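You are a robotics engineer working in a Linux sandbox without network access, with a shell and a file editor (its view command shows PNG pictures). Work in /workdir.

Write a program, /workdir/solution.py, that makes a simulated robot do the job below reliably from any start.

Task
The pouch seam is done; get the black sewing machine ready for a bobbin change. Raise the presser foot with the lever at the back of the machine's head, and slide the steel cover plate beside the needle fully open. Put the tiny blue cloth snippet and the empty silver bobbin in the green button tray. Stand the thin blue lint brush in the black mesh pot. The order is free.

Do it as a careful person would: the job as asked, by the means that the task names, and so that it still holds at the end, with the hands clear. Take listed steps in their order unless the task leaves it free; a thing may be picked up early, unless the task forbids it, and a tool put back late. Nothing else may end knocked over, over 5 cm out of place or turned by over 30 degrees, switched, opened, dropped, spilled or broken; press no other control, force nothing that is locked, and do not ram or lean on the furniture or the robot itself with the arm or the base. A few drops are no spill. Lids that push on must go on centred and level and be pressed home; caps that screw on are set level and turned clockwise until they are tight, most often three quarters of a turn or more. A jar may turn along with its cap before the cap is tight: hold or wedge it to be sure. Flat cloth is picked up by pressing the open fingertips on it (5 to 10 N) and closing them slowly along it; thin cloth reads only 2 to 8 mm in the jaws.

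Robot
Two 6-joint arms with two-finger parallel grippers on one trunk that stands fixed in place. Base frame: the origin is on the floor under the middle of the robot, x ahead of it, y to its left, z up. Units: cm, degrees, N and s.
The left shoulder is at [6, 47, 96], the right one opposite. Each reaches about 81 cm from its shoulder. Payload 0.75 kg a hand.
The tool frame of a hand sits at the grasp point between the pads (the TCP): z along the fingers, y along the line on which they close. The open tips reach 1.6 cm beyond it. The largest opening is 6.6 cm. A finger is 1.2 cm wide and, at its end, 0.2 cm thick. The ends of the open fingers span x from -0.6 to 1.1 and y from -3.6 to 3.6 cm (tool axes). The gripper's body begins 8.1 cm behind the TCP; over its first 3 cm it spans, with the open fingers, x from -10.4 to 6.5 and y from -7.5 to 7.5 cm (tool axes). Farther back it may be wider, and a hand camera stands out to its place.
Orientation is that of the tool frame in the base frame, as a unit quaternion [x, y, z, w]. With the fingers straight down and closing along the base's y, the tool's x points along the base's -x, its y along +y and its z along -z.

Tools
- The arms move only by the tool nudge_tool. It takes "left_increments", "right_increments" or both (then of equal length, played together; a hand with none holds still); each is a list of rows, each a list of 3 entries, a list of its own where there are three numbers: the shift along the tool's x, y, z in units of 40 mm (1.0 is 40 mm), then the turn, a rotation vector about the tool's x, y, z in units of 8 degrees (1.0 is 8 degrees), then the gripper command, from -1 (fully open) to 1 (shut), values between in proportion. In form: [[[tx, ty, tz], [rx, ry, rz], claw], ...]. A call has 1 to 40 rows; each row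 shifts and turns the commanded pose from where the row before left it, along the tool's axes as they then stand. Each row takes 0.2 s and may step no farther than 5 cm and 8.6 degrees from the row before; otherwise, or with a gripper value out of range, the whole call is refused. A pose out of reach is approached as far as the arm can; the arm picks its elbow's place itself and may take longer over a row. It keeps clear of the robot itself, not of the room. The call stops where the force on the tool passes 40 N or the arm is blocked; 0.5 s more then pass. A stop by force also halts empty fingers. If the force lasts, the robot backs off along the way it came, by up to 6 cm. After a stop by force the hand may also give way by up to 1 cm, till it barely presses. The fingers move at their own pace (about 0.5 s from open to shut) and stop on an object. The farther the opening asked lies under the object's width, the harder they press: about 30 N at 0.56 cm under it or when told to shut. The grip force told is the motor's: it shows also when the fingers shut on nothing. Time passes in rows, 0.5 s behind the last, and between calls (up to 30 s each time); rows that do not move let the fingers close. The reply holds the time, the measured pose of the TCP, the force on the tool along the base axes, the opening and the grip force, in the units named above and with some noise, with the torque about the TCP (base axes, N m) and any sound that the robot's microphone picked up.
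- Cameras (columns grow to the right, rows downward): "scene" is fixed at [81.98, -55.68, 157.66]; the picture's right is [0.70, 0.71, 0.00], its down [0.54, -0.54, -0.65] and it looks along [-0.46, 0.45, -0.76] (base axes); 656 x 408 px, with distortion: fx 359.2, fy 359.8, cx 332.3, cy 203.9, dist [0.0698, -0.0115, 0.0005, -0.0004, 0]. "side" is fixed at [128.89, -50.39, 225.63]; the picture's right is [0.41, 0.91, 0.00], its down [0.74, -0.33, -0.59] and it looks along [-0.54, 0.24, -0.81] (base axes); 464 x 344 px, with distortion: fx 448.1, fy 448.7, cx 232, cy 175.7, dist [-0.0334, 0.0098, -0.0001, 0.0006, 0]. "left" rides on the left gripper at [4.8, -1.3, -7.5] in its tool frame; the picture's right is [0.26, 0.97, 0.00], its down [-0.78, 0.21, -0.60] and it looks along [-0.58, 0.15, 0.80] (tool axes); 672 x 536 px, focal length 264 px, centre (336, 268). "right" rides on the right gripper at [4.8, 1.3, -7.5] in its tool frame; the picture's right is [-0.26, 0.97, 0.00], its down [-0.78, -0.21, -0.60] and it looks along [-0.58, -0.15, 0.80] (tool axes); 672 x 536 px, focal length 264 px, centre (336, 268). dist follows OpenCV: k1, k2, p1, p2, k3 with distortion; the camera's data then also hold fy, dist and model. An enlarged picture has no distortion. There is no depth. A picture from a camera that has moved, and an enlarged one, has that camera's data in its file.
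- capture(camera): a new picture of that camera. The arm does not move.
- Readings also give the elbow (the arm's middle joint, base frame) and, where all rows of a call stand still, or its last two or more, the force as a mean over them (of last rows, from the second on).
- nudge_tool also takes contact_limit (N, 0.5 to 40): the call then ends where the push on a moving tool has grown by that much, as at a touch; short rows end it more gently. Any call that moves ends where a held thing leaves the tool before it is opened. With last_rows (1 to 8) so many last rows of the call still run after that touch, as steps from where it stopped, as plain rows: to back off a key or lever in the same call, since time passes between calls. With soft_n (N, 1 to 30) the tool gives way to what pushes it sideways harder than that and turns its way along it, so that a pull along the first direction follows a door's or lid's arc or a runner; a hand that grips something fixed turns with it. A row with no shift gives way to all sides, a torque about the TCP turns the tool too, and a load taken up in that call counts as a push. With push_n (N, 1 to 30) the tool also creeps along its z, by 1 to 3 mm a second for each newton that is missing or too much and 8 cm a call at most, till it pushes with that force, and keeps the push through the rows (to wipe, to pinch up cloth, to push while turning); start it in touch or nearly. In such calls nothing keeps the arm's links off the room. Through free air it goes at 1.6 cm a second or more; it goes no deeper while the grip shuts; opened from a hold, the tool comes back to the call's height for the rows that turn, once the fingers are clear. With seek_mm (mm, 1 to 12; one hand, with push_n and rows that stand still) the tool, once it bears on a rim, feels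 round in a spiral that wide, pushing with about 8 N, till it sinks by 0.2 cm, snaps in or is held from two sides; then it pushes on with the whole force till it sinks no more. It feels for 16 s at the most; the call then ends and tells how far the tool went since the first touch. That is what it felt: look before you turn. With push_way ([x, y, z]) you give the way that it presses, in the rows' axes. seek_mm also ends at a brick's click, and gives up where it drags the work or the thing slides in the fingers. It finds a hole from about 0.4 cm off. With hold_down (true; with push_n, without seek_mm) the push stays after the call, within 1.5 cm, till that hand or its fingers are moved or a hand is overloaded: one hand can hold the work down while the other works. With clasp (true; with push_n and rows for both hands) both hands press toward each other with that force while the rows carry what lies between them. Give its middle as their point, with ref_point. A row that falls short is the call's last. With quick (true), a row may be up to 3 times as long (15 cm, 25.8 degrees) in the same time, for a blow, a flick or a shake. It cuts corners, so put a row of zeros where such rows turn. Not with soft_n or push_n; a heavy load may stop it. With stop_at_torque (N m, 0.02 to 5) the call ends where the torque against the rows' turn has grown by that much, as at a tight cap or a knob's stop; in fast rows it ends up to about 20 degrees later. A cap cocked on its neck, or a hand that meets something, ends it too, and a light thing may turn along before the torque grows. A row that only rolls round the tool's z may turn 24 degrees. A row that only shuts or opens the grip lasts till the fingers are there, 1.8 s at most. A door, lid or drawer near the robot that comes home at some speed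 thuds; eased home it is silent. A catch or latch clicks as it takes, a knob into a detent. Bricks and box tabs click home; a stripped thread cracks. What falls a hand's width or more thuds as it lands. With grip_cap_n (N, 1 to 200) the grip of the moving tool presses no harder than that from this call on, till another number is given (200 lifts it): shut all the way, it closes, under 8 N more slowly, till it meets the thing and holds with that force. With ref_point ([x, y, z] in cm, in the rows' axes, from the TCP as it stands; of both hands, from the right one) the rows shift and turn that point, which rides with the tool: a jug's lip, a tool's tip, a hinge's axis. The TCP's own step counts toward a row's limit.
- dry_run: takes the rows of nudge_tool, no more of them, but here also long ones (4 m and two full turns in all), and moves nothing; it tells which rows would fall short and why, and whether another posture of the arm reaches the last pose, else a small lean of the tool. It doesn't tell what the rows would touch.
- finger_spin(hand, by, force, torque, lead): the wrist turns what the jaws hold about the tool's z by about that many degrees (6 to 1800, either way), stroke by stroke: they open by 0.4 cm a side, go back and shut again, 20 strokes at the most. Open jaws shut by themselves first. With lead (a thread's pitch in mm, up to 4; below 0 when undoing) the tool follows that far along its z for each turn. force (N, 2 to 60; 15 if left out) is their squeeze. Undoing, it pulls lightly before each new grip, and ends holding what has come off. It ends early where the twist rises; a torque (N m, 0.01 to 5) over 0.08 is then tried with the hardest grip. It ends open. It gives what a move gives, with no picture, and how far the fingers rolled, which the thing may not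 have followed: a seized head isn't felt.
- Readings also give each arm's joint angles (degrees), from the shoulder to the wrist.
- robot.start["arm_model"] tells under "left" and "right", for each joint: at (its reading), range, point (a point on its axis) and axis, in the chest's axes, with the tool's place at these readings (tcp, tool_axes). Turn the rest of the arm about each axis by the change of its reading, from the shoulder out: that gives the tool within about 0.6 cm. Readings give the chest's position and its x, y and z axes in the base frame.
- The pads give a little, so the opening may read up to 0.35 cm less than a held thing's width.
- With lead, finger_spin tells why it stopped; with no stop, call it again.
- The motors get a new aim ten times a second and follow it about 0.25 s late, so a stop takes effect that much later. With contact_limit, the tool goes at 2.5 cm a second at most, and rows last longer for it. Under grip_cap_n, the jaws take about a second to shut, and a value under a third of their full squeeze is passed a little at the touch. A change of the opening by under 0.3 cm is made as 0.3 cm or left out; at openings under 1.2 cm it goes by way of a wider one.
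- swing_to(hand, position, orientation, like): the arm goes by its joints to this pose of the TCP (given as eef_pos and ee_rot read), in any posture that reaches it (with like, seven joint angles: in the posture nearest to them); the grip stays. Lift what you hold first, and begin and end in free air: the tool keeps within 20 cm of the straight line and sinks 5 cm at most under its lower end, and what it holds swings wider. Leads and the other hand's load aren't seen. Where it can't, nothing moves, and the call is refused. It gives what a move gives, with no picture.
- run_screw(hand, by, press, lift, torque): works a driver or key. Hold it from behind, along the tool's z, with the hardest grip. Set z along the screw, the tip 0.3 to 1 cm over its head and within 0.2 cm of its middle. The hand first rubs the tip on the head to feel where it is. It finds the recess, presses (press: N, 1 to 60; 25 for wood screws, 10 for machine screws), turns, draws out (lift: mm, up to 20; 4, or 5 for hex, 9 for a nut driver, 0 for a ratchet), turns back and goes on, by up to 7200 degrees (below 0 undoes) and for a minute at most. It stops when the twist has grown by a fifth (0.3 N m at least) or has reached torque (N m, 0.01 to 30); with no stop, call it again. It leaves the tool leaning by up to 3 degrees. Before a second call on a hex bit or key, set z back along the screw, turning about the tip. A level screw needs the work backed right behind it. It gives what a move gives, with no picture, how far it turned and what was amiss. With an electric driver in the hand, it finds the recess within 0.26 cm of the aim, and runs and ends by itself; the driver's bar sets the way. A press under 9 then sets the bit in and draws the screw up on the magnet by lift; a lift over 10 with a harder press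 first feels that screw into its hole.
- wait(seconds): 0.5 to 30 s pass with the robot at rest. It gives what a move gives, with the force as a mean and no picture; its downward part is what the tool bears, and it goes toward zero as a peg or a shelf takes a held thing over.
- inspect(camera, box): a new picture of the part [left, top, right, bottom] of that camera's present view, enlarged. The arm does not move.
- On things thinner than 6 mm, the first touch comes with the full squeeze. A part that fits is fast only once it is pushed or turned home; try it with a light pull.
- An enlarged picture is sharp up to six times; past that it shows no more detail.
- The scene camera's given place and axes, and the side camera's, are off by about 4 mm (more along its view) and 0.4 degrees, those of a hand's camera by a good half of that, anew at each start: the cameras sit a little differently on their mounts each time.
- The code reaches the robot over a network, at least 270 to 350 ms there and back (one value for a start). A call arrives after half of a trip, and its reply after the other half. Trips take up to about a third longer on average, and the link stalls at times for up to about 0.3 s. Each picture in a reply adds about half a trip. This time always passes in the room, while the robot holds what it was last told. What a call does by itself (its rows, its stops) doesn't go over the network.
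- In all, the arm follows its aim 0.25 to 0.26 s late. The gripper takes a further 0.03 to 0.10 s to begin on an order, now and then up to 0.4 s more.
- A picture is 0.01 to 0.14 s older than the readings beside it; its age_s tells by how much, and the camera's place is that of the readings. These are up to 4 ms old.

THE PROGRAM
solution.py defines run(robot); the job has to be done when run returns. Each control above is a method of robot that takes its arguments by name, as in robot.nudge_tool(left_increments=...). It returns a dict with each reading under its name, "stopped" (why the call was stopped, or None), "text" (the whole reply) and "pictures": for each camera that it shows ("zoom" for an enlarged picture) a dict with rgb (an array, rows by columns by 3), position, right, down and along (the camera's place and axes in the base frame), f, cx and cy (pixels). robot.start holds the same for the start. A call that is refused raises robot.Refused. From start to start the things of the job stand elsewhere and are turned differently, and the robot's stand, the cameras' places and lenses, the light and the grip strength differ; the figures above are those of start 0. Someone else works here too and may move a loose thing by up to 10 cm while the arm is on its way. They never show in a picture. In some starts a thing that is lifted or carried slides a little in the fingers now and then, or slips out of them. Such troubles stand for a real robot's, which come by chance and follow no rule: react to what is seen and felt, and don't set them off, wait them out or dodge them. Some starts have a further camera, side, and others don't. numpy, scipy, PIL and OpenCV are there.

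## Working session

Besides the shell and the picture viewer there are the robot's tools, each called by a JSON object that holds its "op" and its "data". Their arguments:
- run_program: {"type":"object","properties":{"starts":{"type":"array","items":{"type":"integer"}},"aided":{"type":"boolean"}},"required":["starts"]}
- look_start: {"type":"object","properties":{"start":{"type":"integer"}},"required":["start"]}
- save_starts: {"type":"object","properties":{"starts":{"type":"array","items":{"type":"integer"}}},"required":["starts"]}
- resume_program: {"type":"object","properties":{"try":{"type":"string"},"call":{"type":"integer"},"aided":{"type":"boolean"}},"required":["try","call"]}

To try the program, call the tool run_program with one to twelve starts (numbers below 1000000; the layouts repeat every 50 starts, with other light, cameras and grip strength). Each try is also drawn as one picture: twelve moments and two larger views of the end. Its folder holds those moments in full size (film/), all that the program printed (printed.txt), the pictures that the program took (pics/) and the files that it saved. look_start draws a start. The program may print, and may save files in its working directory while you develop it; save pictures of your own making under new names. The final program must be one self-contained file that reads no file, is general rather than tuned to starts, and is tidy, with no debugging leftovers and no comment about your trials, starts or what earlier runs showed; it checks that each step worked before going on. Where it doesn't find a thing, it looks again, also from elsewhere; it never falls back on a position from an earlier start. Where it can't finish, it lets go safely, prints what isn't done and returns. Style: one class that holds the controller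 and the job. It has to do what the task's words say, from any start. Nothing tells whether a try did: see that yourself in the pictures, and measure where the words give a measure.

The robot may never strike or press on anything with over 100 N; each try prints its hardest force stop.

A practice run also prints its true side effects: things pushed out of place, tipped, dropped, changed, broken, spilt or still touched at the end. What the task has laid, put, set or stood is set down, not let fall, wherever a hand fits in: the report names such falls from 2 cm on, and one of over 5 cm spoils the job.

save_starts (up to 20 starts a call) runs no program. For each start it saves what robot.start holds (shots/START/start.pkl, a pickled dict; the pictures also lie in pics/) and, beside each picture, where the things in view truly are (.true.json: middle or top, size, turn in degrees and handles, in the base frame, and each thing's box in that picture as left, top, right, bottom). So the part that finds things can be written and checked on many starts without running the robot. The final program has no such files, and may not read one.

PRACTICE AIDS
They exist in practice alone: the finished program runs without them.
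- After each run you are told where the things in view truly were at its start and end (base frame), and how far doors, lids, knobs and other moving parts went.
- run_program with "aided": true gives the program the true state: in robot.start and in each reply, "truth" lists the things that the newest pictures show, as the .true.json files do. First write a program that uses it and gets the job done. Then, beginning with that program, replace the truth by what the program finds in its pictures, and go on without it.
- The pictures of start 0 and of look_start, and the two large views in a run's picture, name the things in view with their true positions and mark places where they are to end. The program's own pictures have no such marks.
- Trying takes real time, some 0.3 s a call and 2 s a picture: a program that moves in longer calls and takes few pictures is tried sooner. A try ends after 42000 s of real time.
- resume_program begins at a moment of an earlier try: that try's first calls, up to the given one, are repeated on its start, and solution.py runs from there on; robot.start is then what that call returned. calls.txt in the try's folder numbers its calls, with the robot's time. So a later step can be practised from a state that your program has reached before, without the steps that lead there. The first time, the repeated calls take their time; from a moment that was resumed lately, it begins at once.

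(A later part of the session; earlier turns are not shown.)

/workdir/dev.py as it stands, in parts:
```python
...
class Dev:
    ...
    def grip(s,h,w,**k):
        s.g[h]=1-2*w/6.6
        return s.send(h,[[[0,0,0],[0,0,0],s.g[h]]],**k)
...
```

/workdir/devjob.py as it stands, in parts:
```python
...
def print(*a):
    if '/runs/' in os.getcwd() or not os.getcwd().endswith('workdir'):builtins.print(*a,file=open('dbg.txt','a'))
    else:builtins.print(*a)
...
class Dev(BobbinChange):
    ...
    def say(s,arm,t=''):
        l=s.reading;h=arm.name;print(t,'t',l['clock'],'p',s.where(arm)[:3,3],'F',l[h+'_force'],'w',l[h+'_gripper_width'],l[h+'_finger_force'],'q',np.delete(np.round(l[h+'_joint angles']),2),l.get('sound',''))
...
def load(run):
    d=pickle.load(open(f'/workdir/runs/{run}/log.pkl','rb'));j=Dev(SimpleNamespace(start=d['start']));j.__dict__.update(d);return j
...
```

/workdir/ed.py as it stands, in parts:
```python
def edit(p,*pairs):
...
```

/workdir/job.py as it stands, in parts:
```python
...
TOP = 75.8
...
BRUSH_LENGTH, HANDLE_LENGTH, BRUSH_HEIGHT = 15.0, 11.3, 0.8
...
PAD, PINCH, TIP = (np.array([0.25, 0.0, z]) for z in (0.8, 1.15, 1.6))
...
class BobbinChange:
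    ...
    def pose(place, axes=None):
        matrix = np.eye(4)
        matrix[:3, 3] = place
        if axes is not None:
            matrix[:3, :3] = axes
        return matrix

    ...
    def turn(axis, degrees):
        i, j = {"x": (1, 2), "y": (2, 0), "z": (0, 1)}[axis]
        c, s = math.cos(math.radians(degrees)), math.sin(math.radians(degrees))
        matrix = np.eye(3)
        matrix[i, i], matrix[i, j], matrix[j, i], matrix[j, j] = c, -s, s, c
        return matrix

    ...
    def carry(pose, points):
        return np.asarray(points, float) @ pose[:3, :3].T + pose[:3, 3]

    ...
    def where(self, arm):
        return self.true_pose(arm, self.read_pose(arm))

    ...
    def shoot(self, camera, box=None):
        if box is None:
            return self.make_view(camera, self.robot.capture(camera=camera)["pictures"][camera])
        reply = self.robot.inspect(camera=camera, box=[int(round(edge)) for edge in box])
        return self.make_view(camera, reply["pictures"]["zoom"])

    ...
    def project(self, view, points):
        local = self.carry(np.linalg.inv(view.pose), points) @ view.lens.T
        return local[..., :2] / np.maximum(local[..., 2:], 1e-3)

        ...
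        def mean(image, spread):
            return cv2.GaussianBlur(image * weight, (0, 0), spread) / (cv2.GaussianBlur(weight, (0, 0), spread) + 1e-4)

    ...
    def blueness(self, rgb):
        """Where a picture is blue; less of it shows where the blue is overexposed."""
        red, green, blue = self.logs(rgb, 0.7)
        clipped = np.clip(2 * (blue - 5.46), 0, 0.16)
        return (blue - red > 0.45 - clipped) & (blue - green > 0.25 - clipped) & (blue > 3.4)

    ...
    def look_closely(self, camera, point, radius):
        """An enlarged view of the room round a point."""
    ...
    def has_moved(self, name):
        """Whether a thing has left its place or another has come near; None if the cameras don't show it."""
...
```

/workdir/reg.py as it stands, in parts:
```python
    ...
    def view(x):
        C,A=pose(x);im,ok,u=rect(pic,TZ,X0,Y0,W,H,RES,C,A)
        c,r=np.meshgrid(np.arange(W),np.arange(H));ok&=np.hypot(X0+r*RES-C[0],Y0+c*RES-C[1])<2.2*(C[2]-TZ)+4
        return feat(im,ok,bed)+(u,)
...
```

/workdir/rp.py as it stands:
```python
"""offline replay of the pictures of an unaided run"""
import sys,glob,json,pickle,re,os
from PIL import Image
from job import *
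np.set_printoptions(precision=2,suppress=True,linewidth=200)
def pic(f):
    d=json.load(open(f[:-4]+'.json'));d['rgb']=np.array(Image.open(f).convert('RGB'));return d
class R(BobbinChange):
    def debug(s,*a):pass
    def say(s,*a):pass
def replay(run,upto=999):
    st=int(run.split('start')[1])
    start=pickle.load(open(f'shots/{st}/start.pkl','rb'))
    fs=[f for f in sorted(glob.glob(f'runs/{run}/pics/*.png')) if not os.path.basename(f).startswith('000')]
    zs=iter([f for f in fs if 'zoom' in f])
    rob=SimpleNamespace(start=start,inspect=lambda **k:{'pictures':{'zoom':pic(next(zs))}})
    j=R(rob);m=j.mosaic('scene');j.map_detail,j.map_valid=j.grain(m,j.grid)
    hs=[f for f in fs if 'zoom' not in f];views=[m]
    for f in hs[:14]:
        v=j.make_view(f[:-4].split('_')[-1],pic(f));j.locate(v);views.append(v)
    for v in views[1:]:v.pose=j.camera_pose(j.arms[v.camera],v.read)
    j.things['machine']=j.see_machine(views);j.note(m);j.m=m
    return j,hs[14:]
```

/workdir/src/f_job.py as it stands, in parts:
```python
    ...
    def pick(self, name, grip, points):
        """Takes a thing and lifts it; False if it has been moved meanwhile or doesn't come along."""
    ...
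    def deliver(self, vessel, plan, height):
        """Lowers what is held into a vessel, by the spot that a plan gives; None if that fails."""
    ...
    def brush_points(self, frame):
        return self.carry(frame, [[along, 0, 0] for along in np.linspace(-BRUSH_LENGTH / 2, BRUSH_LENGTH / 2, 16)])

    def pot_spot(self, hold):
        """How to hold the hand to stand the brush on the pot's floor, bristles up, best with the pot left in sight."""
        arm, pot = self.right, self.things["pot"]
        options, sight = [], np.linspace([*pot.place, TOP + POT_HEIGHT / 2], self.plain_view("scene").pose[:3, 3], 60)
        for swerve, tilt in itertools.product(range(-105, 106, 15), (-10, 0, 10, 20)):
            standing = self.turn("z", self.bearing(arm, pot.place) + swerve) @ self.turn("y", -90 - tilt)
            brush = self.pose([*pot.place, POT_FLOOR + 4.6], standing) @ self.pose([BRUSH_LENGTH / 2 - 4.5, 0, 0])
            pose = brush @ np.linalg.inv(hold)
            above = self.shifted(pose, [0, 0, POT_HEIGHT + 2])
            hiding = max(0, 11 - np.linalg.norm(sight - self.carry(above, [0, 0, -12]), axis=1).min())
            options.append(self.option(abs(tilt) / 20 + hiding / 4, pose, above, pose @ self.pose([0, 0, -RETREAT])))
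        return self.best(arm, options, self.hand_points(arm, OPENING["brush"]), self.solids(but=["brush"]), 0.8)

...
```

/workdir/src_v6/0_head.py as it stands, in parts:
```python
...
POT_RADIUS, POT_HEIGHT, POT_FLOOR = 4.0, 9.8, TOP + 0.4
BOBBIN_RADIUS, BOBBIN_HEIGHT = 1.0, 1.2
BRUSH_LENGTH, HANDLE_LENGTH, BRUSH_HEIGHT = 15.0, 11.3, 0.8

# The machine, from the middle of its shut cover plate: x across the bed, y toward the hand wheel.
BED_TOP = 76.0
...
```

View /workdir/v/a.png

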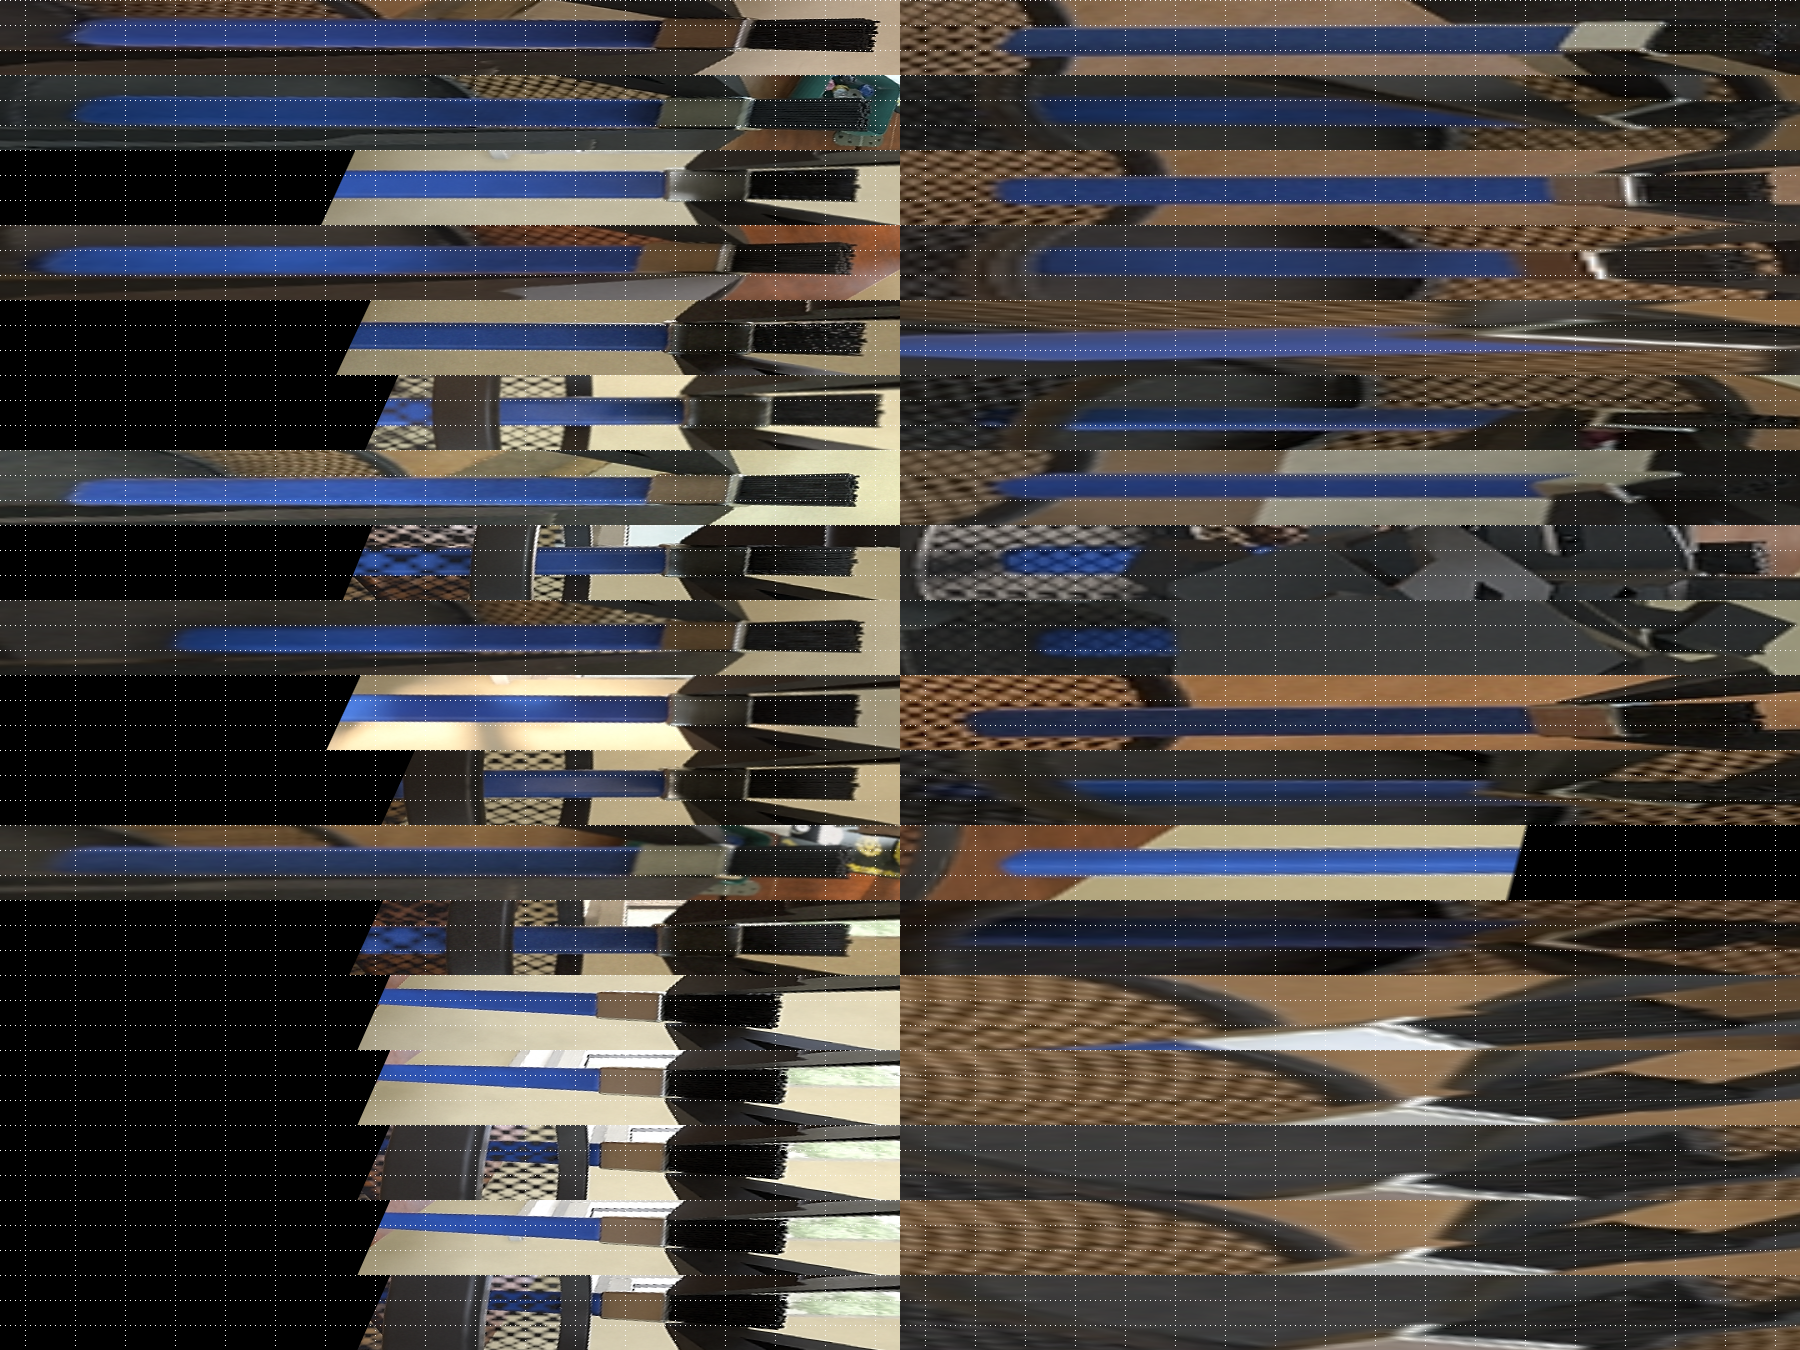

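```bash
cd /workdir && cat > t56.py <<'E'
from rp import *
import time
res=pickle.load(open('v/holds.pkl','rb'))
class K(R):
    def handle_fit(self,view,frames,dark=0.3):
        blue=self.blueness(view.rgb)
        evidence=np.where(blue,1,np.where(view.rgb.max(axis=2)>90,-1,-dark)).astype(np.float32)
        corners=np.array(list(itertools.product(np.linspace(0,HANDLE_LENGTH,12)-BRUSH_LENGTH/2,(-.52,.52),(-.2,.2))))
        scores=[]
        for frame in frames:
            points=self.carry(frame,corners)
            points=points[(points-view.pose[:3,3])@view.pose[:3,2]>1]
            mask=np.zeros(blue.shape,np.uint8)
            if len(points):cv2.fillConvexPoly(mask,cv2.convexHull(np.int32(16*self.project(view,points))),1,shift=4)
            scores.append(cv2.mean(evidence,mask)[0]*cv2.countNonZero(mask))
        scale=view.lens[0,0]/np.linalg.norm(frames[0][:3,3]-view.pose[:3,3])
        return np.array(scores)/scale**2
j=K(SimpleNamespace(start=pickle.load(open('shots/532/start.pkl','rb'))))
def square(hold):
    # jaws square the brush: axis in the tool's x-z plane
    x=hold[:3,0]*[1,0,1];x/=np.linalg.norm(x);y=np.array([0,np.sign(hold[1,1]),0.])
    p=j.carry(hold,[4.6,0,0])*[1,0,1]
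    return j.pose(p-4.6*x,np.array([x,y,np.cross(x,y)]).T)
if __name__=='__main__':
  for r in res:
    if r['pose'][2,3]<TOP+18:continue
    hold=square(r['hold']);t=time.time()
    params=[(0,0,0)]+list(itertools.product(range(-80,81,5),np.arange(-1.5,1.6,.5),(-.4,0,.4)))
    holds=[j.pose(PINCH)@j.pose([0,0,0],j.turn('y',a))@j.pose(-PINCH)@hold@j.pose([s,0,c]) for a,s,c in params]
    frames=[r['pose']@h for h in holds]
    sh,ss=(j.handle_fit(r[k],frames) for k in('hand','scene'))
    o=f"{r['run'][9:]:>4}:{r['n']} {'A' if hold[0,0]<0 else 'B'}"
    for s in(sh,ss,sh+ss):
        i=s.argmax();tip=np.linalg.norm((j.carry(frames[i],[-7.5,0,0])-j.carry(frames[0],[-7.5,0,0]))[:2])
        o+=f" | {params[i][0]:4d} {params[i][1]:4.1f} {params[i][2]:4.1f} {s[0]:4.1f}>{s[i]:4.1f} {tip:3.1f}"
    print(o)
  print(time.time()-t)
E
python t56.py
```

```text
  20:246 B |    0 -0.5  0.0  4.2> 4.4 0.0 |    0  0.0  0.0  5.6> 5.6 0.0 |    0 -0.5  0.0  9.8> 9.8 0.0
  21:305 A |   -5  0.0 -0.4  8.3> 8.9 1.5 |    0 -0.5 -0.4  3.3> 4.6 0.4 |    0 -0.5 -0.4 11.6>12.9 0.4
  22:220 A |   -5 -0.5 -0.4  6.4> 8.0 1.4 |    0 -1.5 -0.4  1.3> 1.8 0.1 |    0 -0.5 -0.4  7.6> 9.1 0.3
  23:339 B |    0 -1.0 -0.4  3.7> 4.4 0.4 |    0 -0.5 -0.4  3.1> 3.4 0.4 |    0 -1.0 -0.4  6.8> 7.7 0.4
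  24:211 B |    0 -0.5  0.0  5.7> 5.9 0.1 |    0  0.0  0.0  3.8> 3.8 0.0 |    0 -0.5  0.0  9.5> 9.8 0.1
  25:309 A |   -5  0.0 -0.4  6.2> 7.3 1.4 |    0  0.0  0.0  3.6> 3.6 0.0 |    0  0.0  0.0  9.8> 9.8 0.0
  26:245 B |    0 -0.5 -0.4  5.5> 5.7 0.3 |   -5 -1.0 -0.4  1.5> 2.1 0.9 |   -5 -0.5 -0.4  7.0> 7.4 0.8
  27:238 B |    0 -1.0 -0.4  3.4> 3.8 0.4 |    0 -1.5  0.0  1.7> 1.9 0.0 |    0 -0.5  0.0  5.1> 5.4 0.0
  28:238 B |    5 -0.5  0.0  3.5> 4.2 1.1 |    0 -0.5 -0.4  3.2> 4.5 0.4 |    0 -0.5 -0.4  6.7> 8.4 0.4
  29:212 A |    5  0.0 -0.4 10.1>10.1 0.7 |    5 -1.0  0.0  4.7> 5.3 1.2 |    5  0.0 -0.4 14.8>15.2 0.7
  30:236 B |    0 -1.0 -0.4  4.2> 4.5 0.4 |   -5 -1.0  0.4  6.4> 7.2 1.5 |   -5 -0.5 -0.4 10.6>11.1 0.7
  31:272 B |    0  0.0 -0.4  5.5> 5.7 0.4 |    0 -0.5 -0.4 -0.5> 2.1 0.3 |    0 -0.5 -0.4  5.0> 7.8 0.3
  32:297 A |    5  0.0 -0.4  8.8> 8.9 0.6 |    0 -0.5  0.0  6.8> 7.0 0.1 |    0  0.0  0.0 15.6>15.6 0.0
  33:213 B |    0 -1.5 -0.4  2.9> 4.3 0.4 |   -5 -1.5  0.0  2.1> 3.6 1.2 |   -5 -1.0 -0.4  5.0> 7.2 0.7
  34:208 B |    5 -0.5  0.4  3.1> 4.0 0.7 |    5 -0.5  0.4  4.1> 4.7 0.7 |    5 -0.5  0.4  7.2> 8.6 0.7
  35:219 B |    0 -1.0 -0.4  4.4> 4.9 0.4 |    0 -1.0  0.0  4.2> 4.5 0.0 |    0 -0.5  0.0  8.6> 8.8 0.0
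  36:216 B |    5 -1.0  0.0  2.9> 3.9 1.2 |    0 -0.5 -0.4  2.4> 4.7 0.4 |    0 -1.0 -0.4  5.2> 8.1 0.4
  37:209 A |    5  0.0 -0.4  9.6> 9.6 0.7 |    0 -1.5  0.0  2.8> 3.0 0.0 |    0  0.0  0.0 12.4>12.4 0.0
  38:282 A |    0  0.0  0.0  9.3> 9.3 0.0 |    0 -1.5 -0.4  0.1> 1.2 0.1 |   -5  0.0  0.4  9.5>10.0 0.7
  39:227 B |    0 -0.5  0.0  5.7> 6.5 0.1 |    0 -0.5  0.0  1.6> 1.6 0.1 |    0 -0.5  0.0  7.3> 8.1 0.1
  40:229 B |    0 -1.0 -0.4  4.2> 4.5 0.4 |    0 -1.5  0.0  1.7> 2.0 0.0 |    0 -0.5  0.0  6.0> 6.3 0.0
  41:227 B |    0 -1.0  0.0  3.8> 4.7 0.0 |    0 -1.5  0.0  1.9> 2.3 0.0 |    0 -1.0  0.0  5.7> 6.9 0.0
  42:367 A |    5  0.5 -0.4  8.9> 9.1 0.5 |    0  1.0  0.4  0.9> 2.2 0.2 |    0  0.0  0.4  9.7>10.7 0.4
  43:213 B |    0 -1.0 -0.4  2.3> 3.0 0.4 |    0  0.5  0.0  3.7> 3.9 0.0 |    0 -0.5  0.0  6.0> 6.4 0.0
  44:250 B |    5 -0.5  0.0  4.4> 5.2 1.0 |    5  0.5  0.4  5.8> 7.7 0.7 |    5  0.0  0.4 10.2>12.3 0.7
  45:221 B |    0  0.0  0.0  5.2> 5.2 0.0 |   -5 -0.5  0.0  5.0> 5.5 1.1 |   -5  0.0 -0.4 10.2>10.5 0.7
  46:270 A |   -5  0.0  0.0  8.7> 9.1 1.1 |    0 -0.5 -0.4  3.0> 4.2 0.4 |    0 -0.5 -0.4 11.7>12.9 0.4
  47:197 B |    0 -1.0 -0.4  4.9> 5.7 0.2 |    0 -0.5  0.0  4.4> 4.5 0.1 |    0 -0.5  0.0  9.3>10.0 0.1
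  48:282 B |    0  0.0 -0.4  5.7> 6.0 0.4 |    0  0.5  0.0  3.2> 3.3 0.1 |    0  0.0  0.0  8.9> 8.9 0.0
  49:232 A |    5  0.5 -0.4  7.7> 7.7 0.5 |    0 -1.5 -0.4 -0.4>-0.0 0.1 |    0  0.5 -0.4  7.3> 7.4 0.5
 323:286 B |    0 -1.0 -0.4  3.7> 4.6 0.4 |    0 -0.5  0.0  4.0> 4.0 0.0 |    0 -0.5  0.0  7.6> 8.2 0.0
 332:292 A |    5  0.0 -0.4  9.5> 9.5 0.7 |    0  0.5  0.4  1.2> 1.3 0.3 |    0  0.0  0.0 10.6>10.6 0.0
 338:245 A |    0  0.0 -0.4  8.5> 8.9 0.4 |    0 -0.5  0.0  5.3> 5.5 0.1 |    0 -0.5  0.0 13.8>13.9 0.1
 342:230 B |    0 -0.5  0.0  5.6> 5.8 0.1 |    0 -1.5  0.0  2.1> 2.4 0.3 |    0 -0.5  0.0  7.7> 8.1 0.1
 342:233 B |    0 -0.5  0.0  5.7> 5.9 0.1 |    0 -1.0  0.0  1.8> 1.9 0.2 |    0 -0.5  0.0  7.6> 7.7 0.1
 346:213 B |    0 -1.0 -0.4  3.7> 4.4 0.4 |    0 -1.0  0.0  4.4> 4.7 0.0 |    0 -0.5  0.0  8.1> 8.7 0.0
 348:220 B |    5 -0.5  0.0  4.2> 4.7 1.0 |    5  0.5  0.4  0.3> 1.0 0.7 |    5 -0.5  0.0  4.5> 5.5 1.0
 407:226 B |    0 -0.5 -0.4  5.1> 5.7 0.3 |    0 -1.0 -0.4  0.8> 1.5 0.2 |    0 -0.5 -0.4  5.9> 7.1 0.3
 411:220 B |    0 -1.0 -0.4  2.5> 3.6 0.4 |    0 -1.0 -0.4  2.3> 3.9 0.4 |    0 -1.0 -0.4  4.7> 7.5 0.4
 417:239 B |    0  0.0  0.4  4.8> 5.1 0.4 |    0  1.0 -0.4  2.8> 3.8 0.4 |    0 -0.5 -0.4  7.7> 8.1 0.4
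 424:210 B |    0 -1.0 -0.4  5.3> 5.8 0.2 |    0 -1.5 -0.4 -0.9>-0.6 0.1 |    0 -1.0 -0.4  4.3> 5.2 0.2
 429:217 A |   -5  0.0 -0.4  8.4> 9.8 1.5 |    0 -0.5 -0.4  2.1> 3.3 0.4 |   -5  0.0 -0.4 10.5>12.8 1.5
 437:233 A |    0  0.0  0.0  8.9> 8.9 0.0 |    0 -1.5  0.4  1.5> 2.1 0.4 |    0  0.0  0.0 10.4>10.4 0.0
 423:259 B |    0  1.5 -0.4  4.0> 5.9 0.4 |    0  0.5  0.0  2.4> 2.4 0.0 |    0  1.5  0.0  6.4> 7.9 0.0
 432:259 A |    0  0.0  0.4  7.0> 7.3 0.4 |    0  0.0  0.0  5.8> 5.8 0.0 |    0  0.0  0.0 12.9>12.9 0.0
 438:236 A |    0  0.0 -0.4  5.0> 5.6 0.4 |    0 -1.5  0.0  1.5> 1.8 0.3 |    0 -1.5  0.0  6.5> 7.0 0.3
 442:217 B |    0 -0.5  0.0  2.2> 2.3 0.1 |    0  0.5  0.4  1.2> 3.7 0.3 |    0  0.0  0.4  3.4> 5.4 0.4
 448:227 B |    0 -0.5  0.0  5.7> 5.9 0.1 |    0 -1.5  0.0 -0.1> 0.0 0.3 |    0 -0.5  0.0  5.6> 5.8 0.1
 471:222 A |    0  0.0  0.0 10.1>10.1 0.0 |    0 -1.0  0.0  1.6> 1.8 0.0 |    0  0.0  0.0 11.8>11.8 0.0
 518:218 A |    5 -0.5  0.0  7.9> 8.3 1.2 |    0  0.0  0.0  4.9> 4.9 0.0 |    0 -0.5  0.0 12.8>13.1 0.1
 524:210 B |    0 -1.5 -0.4  3.8> 4.9 0.1 |    0  0.5  0.0  6.4> 6.7 0.1 |    0 -1.0  0.0 10.3>10.5 0.2
 527:227 B |    0 -1.0 -0.4  2.8> 3.3 0.4 |    0 -0.5 -0.4  0.0> 1.5 0.4 |    0 -0.5 -0.4  2.8> 4.8 0.4
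 532:423 A |   -5 -1.0  0.0  6.6> 8.1 1.0 |   -5  0.0  0.0 -1.1> 1.5 1.0 |   -5 -1.0  0.0  5.5> 9.6 1.0
 545:223 B |    0 -1.0  0.0  2.9> 4.1 0.0 |    0  0.0  0.4  4.6> 8.1 0.4 |    0 -0.5  0.4  7.5>11.5 0.4
 582:286 A |    0  0.0 -0.4  8.6> 8.7 0.4 |    0 -1.0  0.0  0.5> 0.6 0.2 |    0  0.0  0.0  9.1> 9.1 0.0
 532:243 A |  -40 -1.5  0.0 -3.9> 4.6 8.8 |  -35 -1.5 -0.4 -2.7> 6.2 8.2 |  -35 -1.5 -0.4 -6.5>10.6 8.2
 532:251 A |  -40 -1.5 -0.4 -4.8> 4.3 9.2 |  -40 -1.5  0.0 -2.6> 5.8 8.8 |  -40 -1.5  0.0 -7.4> 9.7 8.8
 532:259 A |  -40 -1.5 -0.4 -4.7> 4.4 9.2 |  -40 -1.5  0.0 -2.7> 6.0 8.8 |  -40 -1.5  0.0 -7.4>10.0 8.8
 532:266 A |  -45 -1.5  0.4 -5.0> 4.0 9.5 |  -40 -1.5 -0.4 -2.9> 7.0 9.2 |  -40 -1.5 -0.4 -7.9>11.0 9.2
 532:274 A |  -40 -1.5 -0.4 -4.4> 4.4 9.2 |  -40 -1.5 -0.4 -3.1> 7.1 9.2 |  -40 -1.5 -0.4 -7.5>11.6 9.2
 532:431 B |    5 -0.5 -0.4  3.4> 5.1 1.4 |    5 -1.5 -0.4 -2.4> 3.1 1.3 |    5 -0.5 -0.4  1.1> 7.9 1.4
0.36795687675476074
```

```bash
cd /workdir && cp -r src src_v7 && grep -n "def deliver" -A34 src/f_job.py; grep -n "def pick" -A42 src/f_job.py; grep -n "def stand_brush" -A32 src/f_job.py; grep -n "def in_pot" -A18 src/c_find.py; grep -n "points" src/f_job.py | grep -n "pick\|held\|TIP"
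```

```text
272:    def deliver(self, vessel, plan, height):
273-        """Lowers what is held into a vessel, by the spot that a plan gives; None if that fails."""
274-        arm, checked = self.right, False
275-        for _ in range(5):
276-            spot = plan()
277-            if spot is None:
278-                break
279-            self.debug("spot", vessel, spot.cost, spot.room, self.things[vessel].place)
280-            above = self.shifted(spot.pose, [0, 0, height])
281-            arrived = self.travel(arm, above)
282-            if self.has_lost():
283-                self.say(arm, "LOST")
284-                break
285-            moved = self.has_moved(vessel)
286-            self.say(arm, "over %s %s" % (arrived, moved))
287-            if moved is None and not checked:
288-                checked = self.find(vessel) is not None
289-                if not checked:
290-                    break
291-            elif arrived and not moved:
292-                self.settle(arm, spot.pose, within=0.25, step=1.0, tries=3)
293-                if self.distance(arm, spot.pose) < 1.6 and not self.has_moved(vessel):
294-                    self.say(arm, "down")
295-                    return spot
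296-                self.settle(arm, above, within=0.6)
297-        self.put_back()
298-        return None
299-
300-    # ------------------------------------------------------------ the tray
301-
302-    def tray_spot(self, name, up=None):
303-        """How to hold the hand to set a thing down in the tray, if it may be with this way in the hand up."""
304-        arm, tray = self.right, self.things["tray"]
305-        options = []
306-        for cell in np.ndindex(5, 5):
214:    def pick(self, name, grip, points):
215-        """Takes a thing and lifts it; False if it has been moved meanwhile or doesn't come along."""
216-        arm, place = self.right, self.things[name].place
217-        arm.opening = OPENING[name]
218-        self.debug("grip", name, grip.pose[2, :3], grip.cost, getattr(grip, "room", None), place)
219-        for height in (POT_HEIGHT + 2, 4):
220-            arrived = self.travel(arm, self.shifted(grip.pose, [0, 0, height]))
221-            if self.has_moved(name):
222-                self.say(arm, "MOVED %s" % height)
223-                return False
224-        pose = self.shifted(grip.pose, [*(self.things[name].place - place), 0])
225-        self.missed.append(pose)
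226-        if not (arrived and self.lower_to(pose)):
227-            self.say(arm, "BLOCKED %s" % pose[:3, 3])
228-            self.ease_off(arm)
229-            self.settle(arm, self.shifted(self.where(arm), [0, 0, 6]), within=0.8)
230-            self.note(self.overview())
231-            return False
232-        self.say(arm, "at %s" % pose[:3, 3])
233-        if name == "bobbin":
234-            self.jaws(arm, *BOBBIN_CLOSING)
235-        if name == "snippet":
236-            self.pinch_cloth()
237-        else:
238-            self.jaws(arm, 0)
239-        self.say(arm, "shut")
240-        if self.holds(name):
241-            self.held = SimpleNamespace(name=name, points=points, origin=pose)
242-            self.settle(arm, self.shifted(pose, [0, 0, 3]), within=0.8, step=0.6)
243-            self.say(arm, "lifted")
244-        if self.held is None or self.has_lost():
245-            self.release(name)
246-            return False
247-        self.missed.clear()
248-        del self.things[name]
249-        return True
250-
251-    def release(self, name, backward=False):
252-        """Opens the fingers and draws them away, upward or along their own line."""
253-        arm, self.held = self.right, None
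254-        self.debug("excess", arm.excess)
255-        self.ease_off(arm)
256-        self.say(arm, "eased")
507:    def stand_brush(self):
508-        for _ in range(7):
509-            if self.pot_filled and self.brush_stands():
510-                return True
511-            if self.find("pot") is None or self.find("brush") is None:
512-                return False
513-            self.pot_filled = False
514-            holds = self.standing_holds()
515-            grip = self.standing_grip(self.things["brush"], holds) or self.turning_grip(holds)
516-            if grip is None:
517-                return False
518-            if not self.pick("brush", grip, self.brush_points(grip.hold)):
519-                continue
520-            if grip.layout is not None:
521-                self.held.origin = grip.poses[1]
522-                self.put_back()
523-                self.things["brush"] = grip.layout
524-                continue
525-            if self.deliver("pot", partial(self.pot_spot, grip.hold), POT_HEIGHT + 2) is not None:
526-                self.release("brush", backward=True)
527-            self.pot_filled = True
528-        return False
529-
530-    # ------------------------------------------------------------- the job
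531-
532-    def lapses(self, done):
533-        """Which of these steps don't hold after all: a thing lies on the table, or the plate has gone back."""
534-        names = [name for name in done if name in OPENING]
535-        for name in names:
536-            self.things.pop(name, None)
537-        view = self.overview()
538-        seen = self.note(view)
539-        lapsed = [name for name in names if name in seen & self.things.keys() and name in self.note(self.look_at(name))]
255:    def in_pot(self, views):
256-        """Whether the views agree on a blue handle that rises from the pot's floor to its rim."""
257-        square = itertools.product(np.arange(-3.6, 3.7, 0.4), repeat=2)
258-        disc = np.array([cell for cell in square if math.hypot(*cell) < 3.7])
259-        rise = np.linspace(0.1, 0.95, 10)[:, None, None, None]
260-        places = self.things["pot"].place + (1 - rise) * disc[:, None] + rise * disc[None]
261-        lines = np.concatenate([places, np.broadcast_to(POT_FLOOR + rise * 8.5, places[..., :1].shape)], axis=-1)
262-        shares = []
263-        for view in views:
264-            slack = int(view.lens[0, 0] / np.linalg.norm(view.pose[:3, 3] - lines[5, 0, 0])) | 1
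265-            blue = cv2.dilate(self.blueness(view.rgb).astype(np.uint8), np.ones((slack, slack)))
266-            pixels = self.project(view, lines).reshape(len(rise) * len(disc), -1, 2).astype(np.float32)
267-            shares.append(cv2.remap(blue, pixels, None, cv2.INTER_NEAREST).reshape(len(rise), -1).mean(axis=0))
268-        self.debug("in pot", [share.max() for share in shares], np.min(shares, axis=0).max())
269-        return np.min(shares, axis=0).max() >= 0.6
270-
271-    def note(self, view):
272-        """Takes in the loose things that a view shows, and gives their names."""
273-        if view is None:
3:214:    def pick(self, name, grip, points):
4:241:            self.held = SimpleNamespace(name=name, points=points, origin=pose)
9:384:        points = TIP + np.array(list(itertools.product((-1, 1), (-1, 1), (-0.5, 0.6))))
10:407:            picked = self.pick(name, grip, points)
17:518:            if not self.pick("brush", grip, self.brush_points(grip.hold)):
```

```bash
cd /workdir && cat > t57.py <<'E'
from t56 import *
def fit(r,hw,ht,dark,prior):
    def handle_fit(view,frames):
        blue=j.blueness(view.rgb)
        evidence=np.where(blue,1,np.where(view.rgb.max(axis=2)>90,-1,-dark)).astype(np.float32)
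        corners=np.array(list(itertools.product(np.linspace(0,HANDLE_LENGTH,12)-BRUSH_LENGTH/2,(-hw,hw),(-ht,ht))))
        scores=[]
        for frame in frames:
            points=j.carry(frame,corners)
            points=points[(points-view.pose[:3,3])@view.pose[:3,2]>1]
            mask=np.zeros(blue.shape,np.uint8)
            if len(points):cv2.fillConvexPoly(mask,cv2.convexHull(np.int32(16*j.project(view,points))),1,shift=4)
            scores.append(cv2.mean(evidence,mask)[0]*cv2.countNonZero(mask))
        scale=view.lens[0,0]/np.linalg.norm(r['pose'][:3,3]-view.pose[:3,3])
        return np.array(scores)/scale**2
    hold=square(r['hold'])
    params=np.array(list(itertools.product(range(-90,91,3),np.arange(-2.5,2.6,.5),(-.4,0,.4))))
    holds=[j.pose(PINCH)@j.pose([0,0,0],j.turn('y',a))@j.pose(-PINCH)@hold@j.pose([s,0,c]) for a,s,c in params]
    frames=[r['pose']@h for h in holds]
    s=sum(handle_fit(r[k],frames) for k in('hand','scene'))-prior*np.abs(params[:,1])
    i=s.argmax();return [*params[i],s[i],np.linalg.norm(j.carry(holds[i],[-7.5,0,0])-j.carry(hold,[-7.5,0,0]))]
hi=[r for r in res if r['pose'][2,3]>TOP+18]
bad=np.array([r['run']=='062_start532' and r['n']<'300' for r in hi])
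for cfg in((.52,.2,.3,0),(.5,.3,.3,0),(.5,.35,.5,0),(.5,.3,.3,.4),(.46,.3,.6,.4)):
    o=np.array([fit(r,*cfg) for r in hi])
    print(cfg,'mean',o[~bad].mean(0),'sd',o[~bad].std(0),'min score',o[~bad,3].min().round(1),'miss',np.sort(o[~bad,4])[-6:]);print('   bad',o[bad].round(1).tolist())
E
python t57.py
```

```text
(0.52, 0.2, 0.3, 0) mean [ 0.05 -0.32 -0.12  6.77  0.67] sd [2.5  0.52 0.25 2.74 0.43] min score 2.0 miss [1.08 1.4  1.44 1.73 2.   2.  ]
   bad [[-36.0, -2.5, -0.4, 10.5, 8.9], [-39.0, -2.5, -0.4, 9.5, 9.5], [-36.0, -2.5, -0.4, 9.8, 8.9], [-42.0, -2.5, -0.4, 11.1, 10.1], [-39.0, -2.5, -0.4, 11.0, 9.5]]
(0.5, 0.3, 0.3, 0) mean [ 0.05 -0.41 -0.14  6.51  0.74] sd [2.57 0.6  0.26 2.73 0.51] min score 1.9 miss [1.44 1.55 1.82 1.94 2.   2.04]
   bad [[-36.0, -2.5, -0.4, 10.1, 8.9], [-36.0, -2.5, -0.4, 9.3, 8.9], [-36.0, -2.5, -0.4, 9.7, 8.9], [-42.0, -2.5, -0.4, 10.9, 10.1], [-39.0, -2.5, -0.4, 10.9, 9.5]]
(0.5, 0.35, 0.5, 0) mean [-0.16 -0.46 -0.16  5.9   0.78] sd [2.86 0.6  0.27 2.79 0.52] min score 1.3 miss [1.55 1.64 1.82 1.94 2.   2.04]
   bad [[-36.0, -2.5, -0.4, 9.7, 8.9], [-36.0, -2.5, -0.4, 9.0, 8.9], [-36.0, -2.5, -0.4, 9.3, 8.9], [-42.0, -2.5, -0.4, 10.6, 10.1], [-39.0, -2.5, -0.4, 10.6, 9.5]]
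(0.5, 0.3, 0.3, 0.4) mean [ 0.11 -0.19 -0.13  6.36  0.46] sd [2.47 0.29 0.27 2.8  0.39] min score 1.6 miss [1.04 1.05 1.08 1.15 1.4  1.73]
   bad [[-36.0, -2.5, -0.4, 9.1, 8.9], [-36.0, -2.0, -0.4, 8.3, 8.6], [-36.0, -2.5, -0.4, 8.7, 8.9], [-42.0, -2.5, -0.4, 9.9, 10.1], [-39.0, -2.5, -0.4, 9.9, 9.5]]
(0.46, 0.3, 0.6, 0.4) mean [ 0.   -0.2  -0.1   6.23  0.49] sd [2.66 0.31 0.29 2.96 0.39] min score 1.0 miss [1.04 1.05 1.08 1.15 1.4  1.73]
   bad [[-36.0, -2.0, -0.4, 9.6, 8.6], [-39.0, -2.0, -0.4, 8.5, 9.2], [-39.0, -2.5, -0.4, 8.7, 9.5], [-42.0, -2.5, -0.4, 10.1, 10.1], [-39.0, -2.5, -0.4, 9.7, 9.5]]
```

```bash
cd /workdir && python - <<'E'
from ed import edit
edit('0_head.py',
("BRUSH_LENGTH, HANDLE_LENGTH, BRUSH_HEIGHT = 15.0, 11.3, 0.8\n","BRUSH_LENGTH, HANDLE_LENGTH, BRUSH_HEIGHT = 15.0, 11.3, 0.8\nHANDLE_HALF = (0.5, 0.3)\n"))
edit('c_find.py',
("""    def note(self, view):
""","""    def handle_fit(self, view, frames):
        \"\"\"For each pose of the brush, the blue area under its handle less the rest; dark may be a hand in front.\"\"\"
        evidence = np.where(self.blueness(view.rgb), 1.0, np.where(view.rgb.max(axis=2) > 90, -1.0, -0.3))
        corners = list(itertools.product(np.linspace(0, HANDLE_LENGTH, 12) - BRUSH_LENGTH / 2,
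                                         *((-half, half) for half in HANDLE_HALF)))
        scores = []
        for frame in frames:
            points, mask = self.carry(frame, corners), np.zeros(evidence.shape, np.uint8)
            ahead = points[(points - view.pose[:3, 3]) @ view.pose[:3, 2] > 1]
            if len(ahead):
                cv2.fillConvexPoly(mask, cv2.convexHull(np.int32(16 * self.project(view, ahead))), 1, shift=4)
            scores.append(cv2.mean(evidence, mask)[0] * cv2.countNonZero(mask))
        return np.array(scores) * (np.linalg.norm((self.where(self.right) - view.pose)[:3, 3]) / view.lens[0, 0]) ** 2

    def note(self, view):
"""))
edit('f_job.py',
("""        arm, checked = self.right, False
        for _ in range(5):
            spot = plan()
            if spot is None:
                break
""","""        arm, checked, descents = self.right, False, 0
        for _ in range(7):
            spot = plan()
            if spot is None or descents == 2:
                break
"""),
("""            moved = self.has_moved(vessel)
            self.say(arm, "over""","""            if self.held.name == "brush" and self.brush_has_slid():
                continue
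            moved = self.has_moved(vessel)
            self.say(arm, "over"""),
("""            elif arrived and not moved:
""","""            elif arrived and not moved:
                descents += 1
"""),
("""    def pot_spot(self, hold):
""","""    def slid(self, hold, angle, along=0.0, across=0.0):
        \"\"\"The brush's pose in the hand once it has turned and slid between the pads.\"\"\"
        return self.pose(PINCH, self.turn("y", angle)) @ self.pose(-PINCH) @ hold @ self.pose([along, 0, across])

    def brush_sweep(self, hold):
        \"\"\"Points of the brush in the hand, wherever its weight may swing it.\"\"\"
        return np.concatenate([self.brush_points(self.slid(hold, angle)) for angle in range(-50, 51, 25)])

    def brush_has_slid(self):
        \"\"\"Whether the handle's end has left its place in the hand; if so, notes how the brush sits now.\"\"\"
        held, pose = self.held, self.where(self.right)
        views = self.shoot("right"), self.look_closely("scene", pose[:3, 3], BRUSH_LENGTH)
        moves = np.array(list(itertools.product(range(-90, 91, 3), np.arange(-2.5, 2.6, 0.5), (-0.4, 0, 0.4))))
        holds = np.array([self.slid(held.hold, *move) for move in moves])
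        scores = sum(self.handle_fit(view, pose @ holds) for view in views) - 0.4 * np.abs(moves[:, 1])
        ends = [self.brush_points(hold)[0] for hold in (held.hold, holds[scores.argmax()])]
        slid = scores.max() > 1.5 and np.linalg.norm(ends[1] - ends[0]) > 1.3
        self.debug("hold", moves[scores.argmax()], scores.max(), np.linalg.norm(ends[1] - ends[0]), slid)
        if slid:
            held.hold = holds[scores.argmax()]
        held.points = self.brush_points(held.hold)
        return slid

    def pot_spot(self, hold):
"""),
("""self.pick("brush", grip, self.brush_points(grip.hold)):""","""self.pick("brush", grip, self.brush_points(grip.hold)):"""),
("""            if self.deliver("pot", partial(self.pot_spot, grip.hold), POT_HEIGHT + 2) is not None:
""","""            self.held.hold, self.held.points = grip.hold, self.brush_sweep(grip.hold)
            if self.deliver("pot", lambda: self.pot_spot(self.held.hold), POT_HEIGHT + 2) is not None:
"""),
)
E
sh final.sh; cat t35.py; cat devbob.py
```

```text
unused ['CHAIN_APPROX_NONE', 'INTER_NEAREST', 'MORPH_CLOSE', 'MORPH_ELLIPSE', 'MORPH_OPEN', 'RETR_EXTERNAL', 'TM_CCORR_NORMED', 'WARP_INVERSE_MAP']
long [] 1708
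"""Monte Carlo of plans on plausible layouts: t35 n"""
from tp import *
from multiprocessing import Pool
print=builtins.print
L=[layout(s).things for s in range(20)]
def pts(j,n,t):
    if n=='brush':return j.brush_points(j.frame(t))[:,:2],.7
    if n=='tray':return j.carry(j.frame(t),[[x,y,0] for x in np.linspace(-4.5,4.5,7) for y in np.linspace(-4.5,4.5,7)])[:,:2],.5
    return t.place[None],{'pot':4,'snippet':-1.2}.get(n,1)
def sample(seed):
    r=np.random.default_rng(seed);j=layout(int(r.integers(20)));T=j.things;m=T['machine'].place
    T['wound bobbin']=SimpleNamespace(place=m+[r.uniform(-13,-6),r.uniform(-50,-40)],yaw=0)
    while True:
        for n in('tray','pot','bobbin','brush'):
            k=L[r.integers(20)];T[n]=SimpleNamespace(place=k[n].place+(m-k['machine'].place)*.5+r.normal(size=2)*2,yaw=r.uniform(-180,180) if n!='pot' else 0)
        N=[n for n in T if n!='machine'];P={n:pts(j,n,T[n]) for n in N}
        if all(np.linalg.norm(P[a][0][:,None]-P[b][0][None],axis=2).min()-P[a][1]-P[b][1]>3.6 for a,b in itertools.combinations(N,2)) and \
           all((np.abs(P[n][0]-m-LEAF_MIDDLE)<LEAF_HALF+[4*(n=='tray'),2*(n=='tray')]-P[n][1]+1).all() for n in('tray','pot','bobbin','brush')):break
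    T['tray'].view=j.plain_view('scene');return j
def one(seed):
    j=sample(seed);T=j.things;o={'seed':seed}
    def two(f):
        for k,sp in enumerate((EASY_SPAN,STRETCHED_SPAN)):
            j.longest_span=sp;g=f()
            if g is not None:return g,k
        return None,2
    def put(n,f):
        g,k=two(f);o[n]=(k,g and round(float(getattr(g,'room',9)),2));return g
    put('plate',lambda:j.plate_stroke(0));put('plate2',lambda:j.plate_stroke(3.3))
    for n in('tray','snippet','bobbin','pot','brush'):
        t=np.array([*T[n].place,TOP+(7 if n=='pot' else 1)]);put('look '+n,lambda:j.outlook(j.right,t,j.bearing(j.right,t)))
    put('snippet',j.snippet_grip);put('sspot',lambda:j.tray_spot('snippet'));del T['snippet']
    g=put('bobbin',j.bobbin_grip)
    if g:put('bspot',lambda:j.tray_spot('bobbin',g.pose[2,:3]));del T['bobbin']
    def br():
        h=j.standing_holds();return j.standing_grip(T['brush'],h) or j.turning_grip(h)
    g=put('brush',br);o['turn']=g is not None and g.layout is not None
    return o
def report():
    R=[eval(l) for l in open('v/mc.txt')];print(len(R))
    for k in R[0]:
        if k in('seed','turn'):continue
        X=[(r['seed'],*r[k]) for r in R if k in r]
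        print(k,'none',[s for s,a,b in X if a==2],'stretched',[s for s,a,b in X if a==1],'tight',[(s,b) for s,a,b in X if a<2 and b<.3])
    print('turn',sum(r['turn'] for r in R))
if __name__=='__main__':
    if len(sys.argv)<2:report()
    else:
        for s in range(int(sys.argv[1]),int(sys.argv[2])):print(one(s),file=open('v/mc.txt','a'))
import sys
sys.path.insert(0,'/workdir')
from devjob import *
import job
def run(robot):
    j=Dev(robot)
    try:
        j.survey([0,0,0]);j.find('tray');j.find('pot')
        points = TIP + np.array(list(itertools.product((-1, 1), (-1, 1), (-0.5, 0.6))))
        for banks in (job.BOBBIN_BANKS,(17,),(-17,),(12,-12),(6,-6)):
            job.BOBBIN_BANKS=banks;j.missed.clear()
            if j.find('bobbin') is None:builtins.print('lost');break
            g=j.bobbin_grip()
            if g is None:builtins.print(banks,'no grip');continue
            t0=true(j,'empty bobbin');n=len(j.moves)
            ok=j.pick('bobbin',g,points);w=j.width(j.right)
            if ok:
                j.settle(j.right,j.shifted(g.pose,[0,0,6]),within=.8);j.shoot('right');t1=[(t['centre'],t.get('tilt')) for t in j.truth if t['name']=='empty bobbin']
                pl=j.held.origin[:2,3];j.put_back();j.things['bobbin']=SimpleNamespace(place=pl,yaw=0.0)
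            else:t1=None
            builtins.print('bank %.0f lean %.0f room %.1f'%(*np.degrees(np.arcsin(g.pose[2,[1,0]])),g.room),ok,w,t0 and t0[0][0],t1)
    finally:
        j.save()
```

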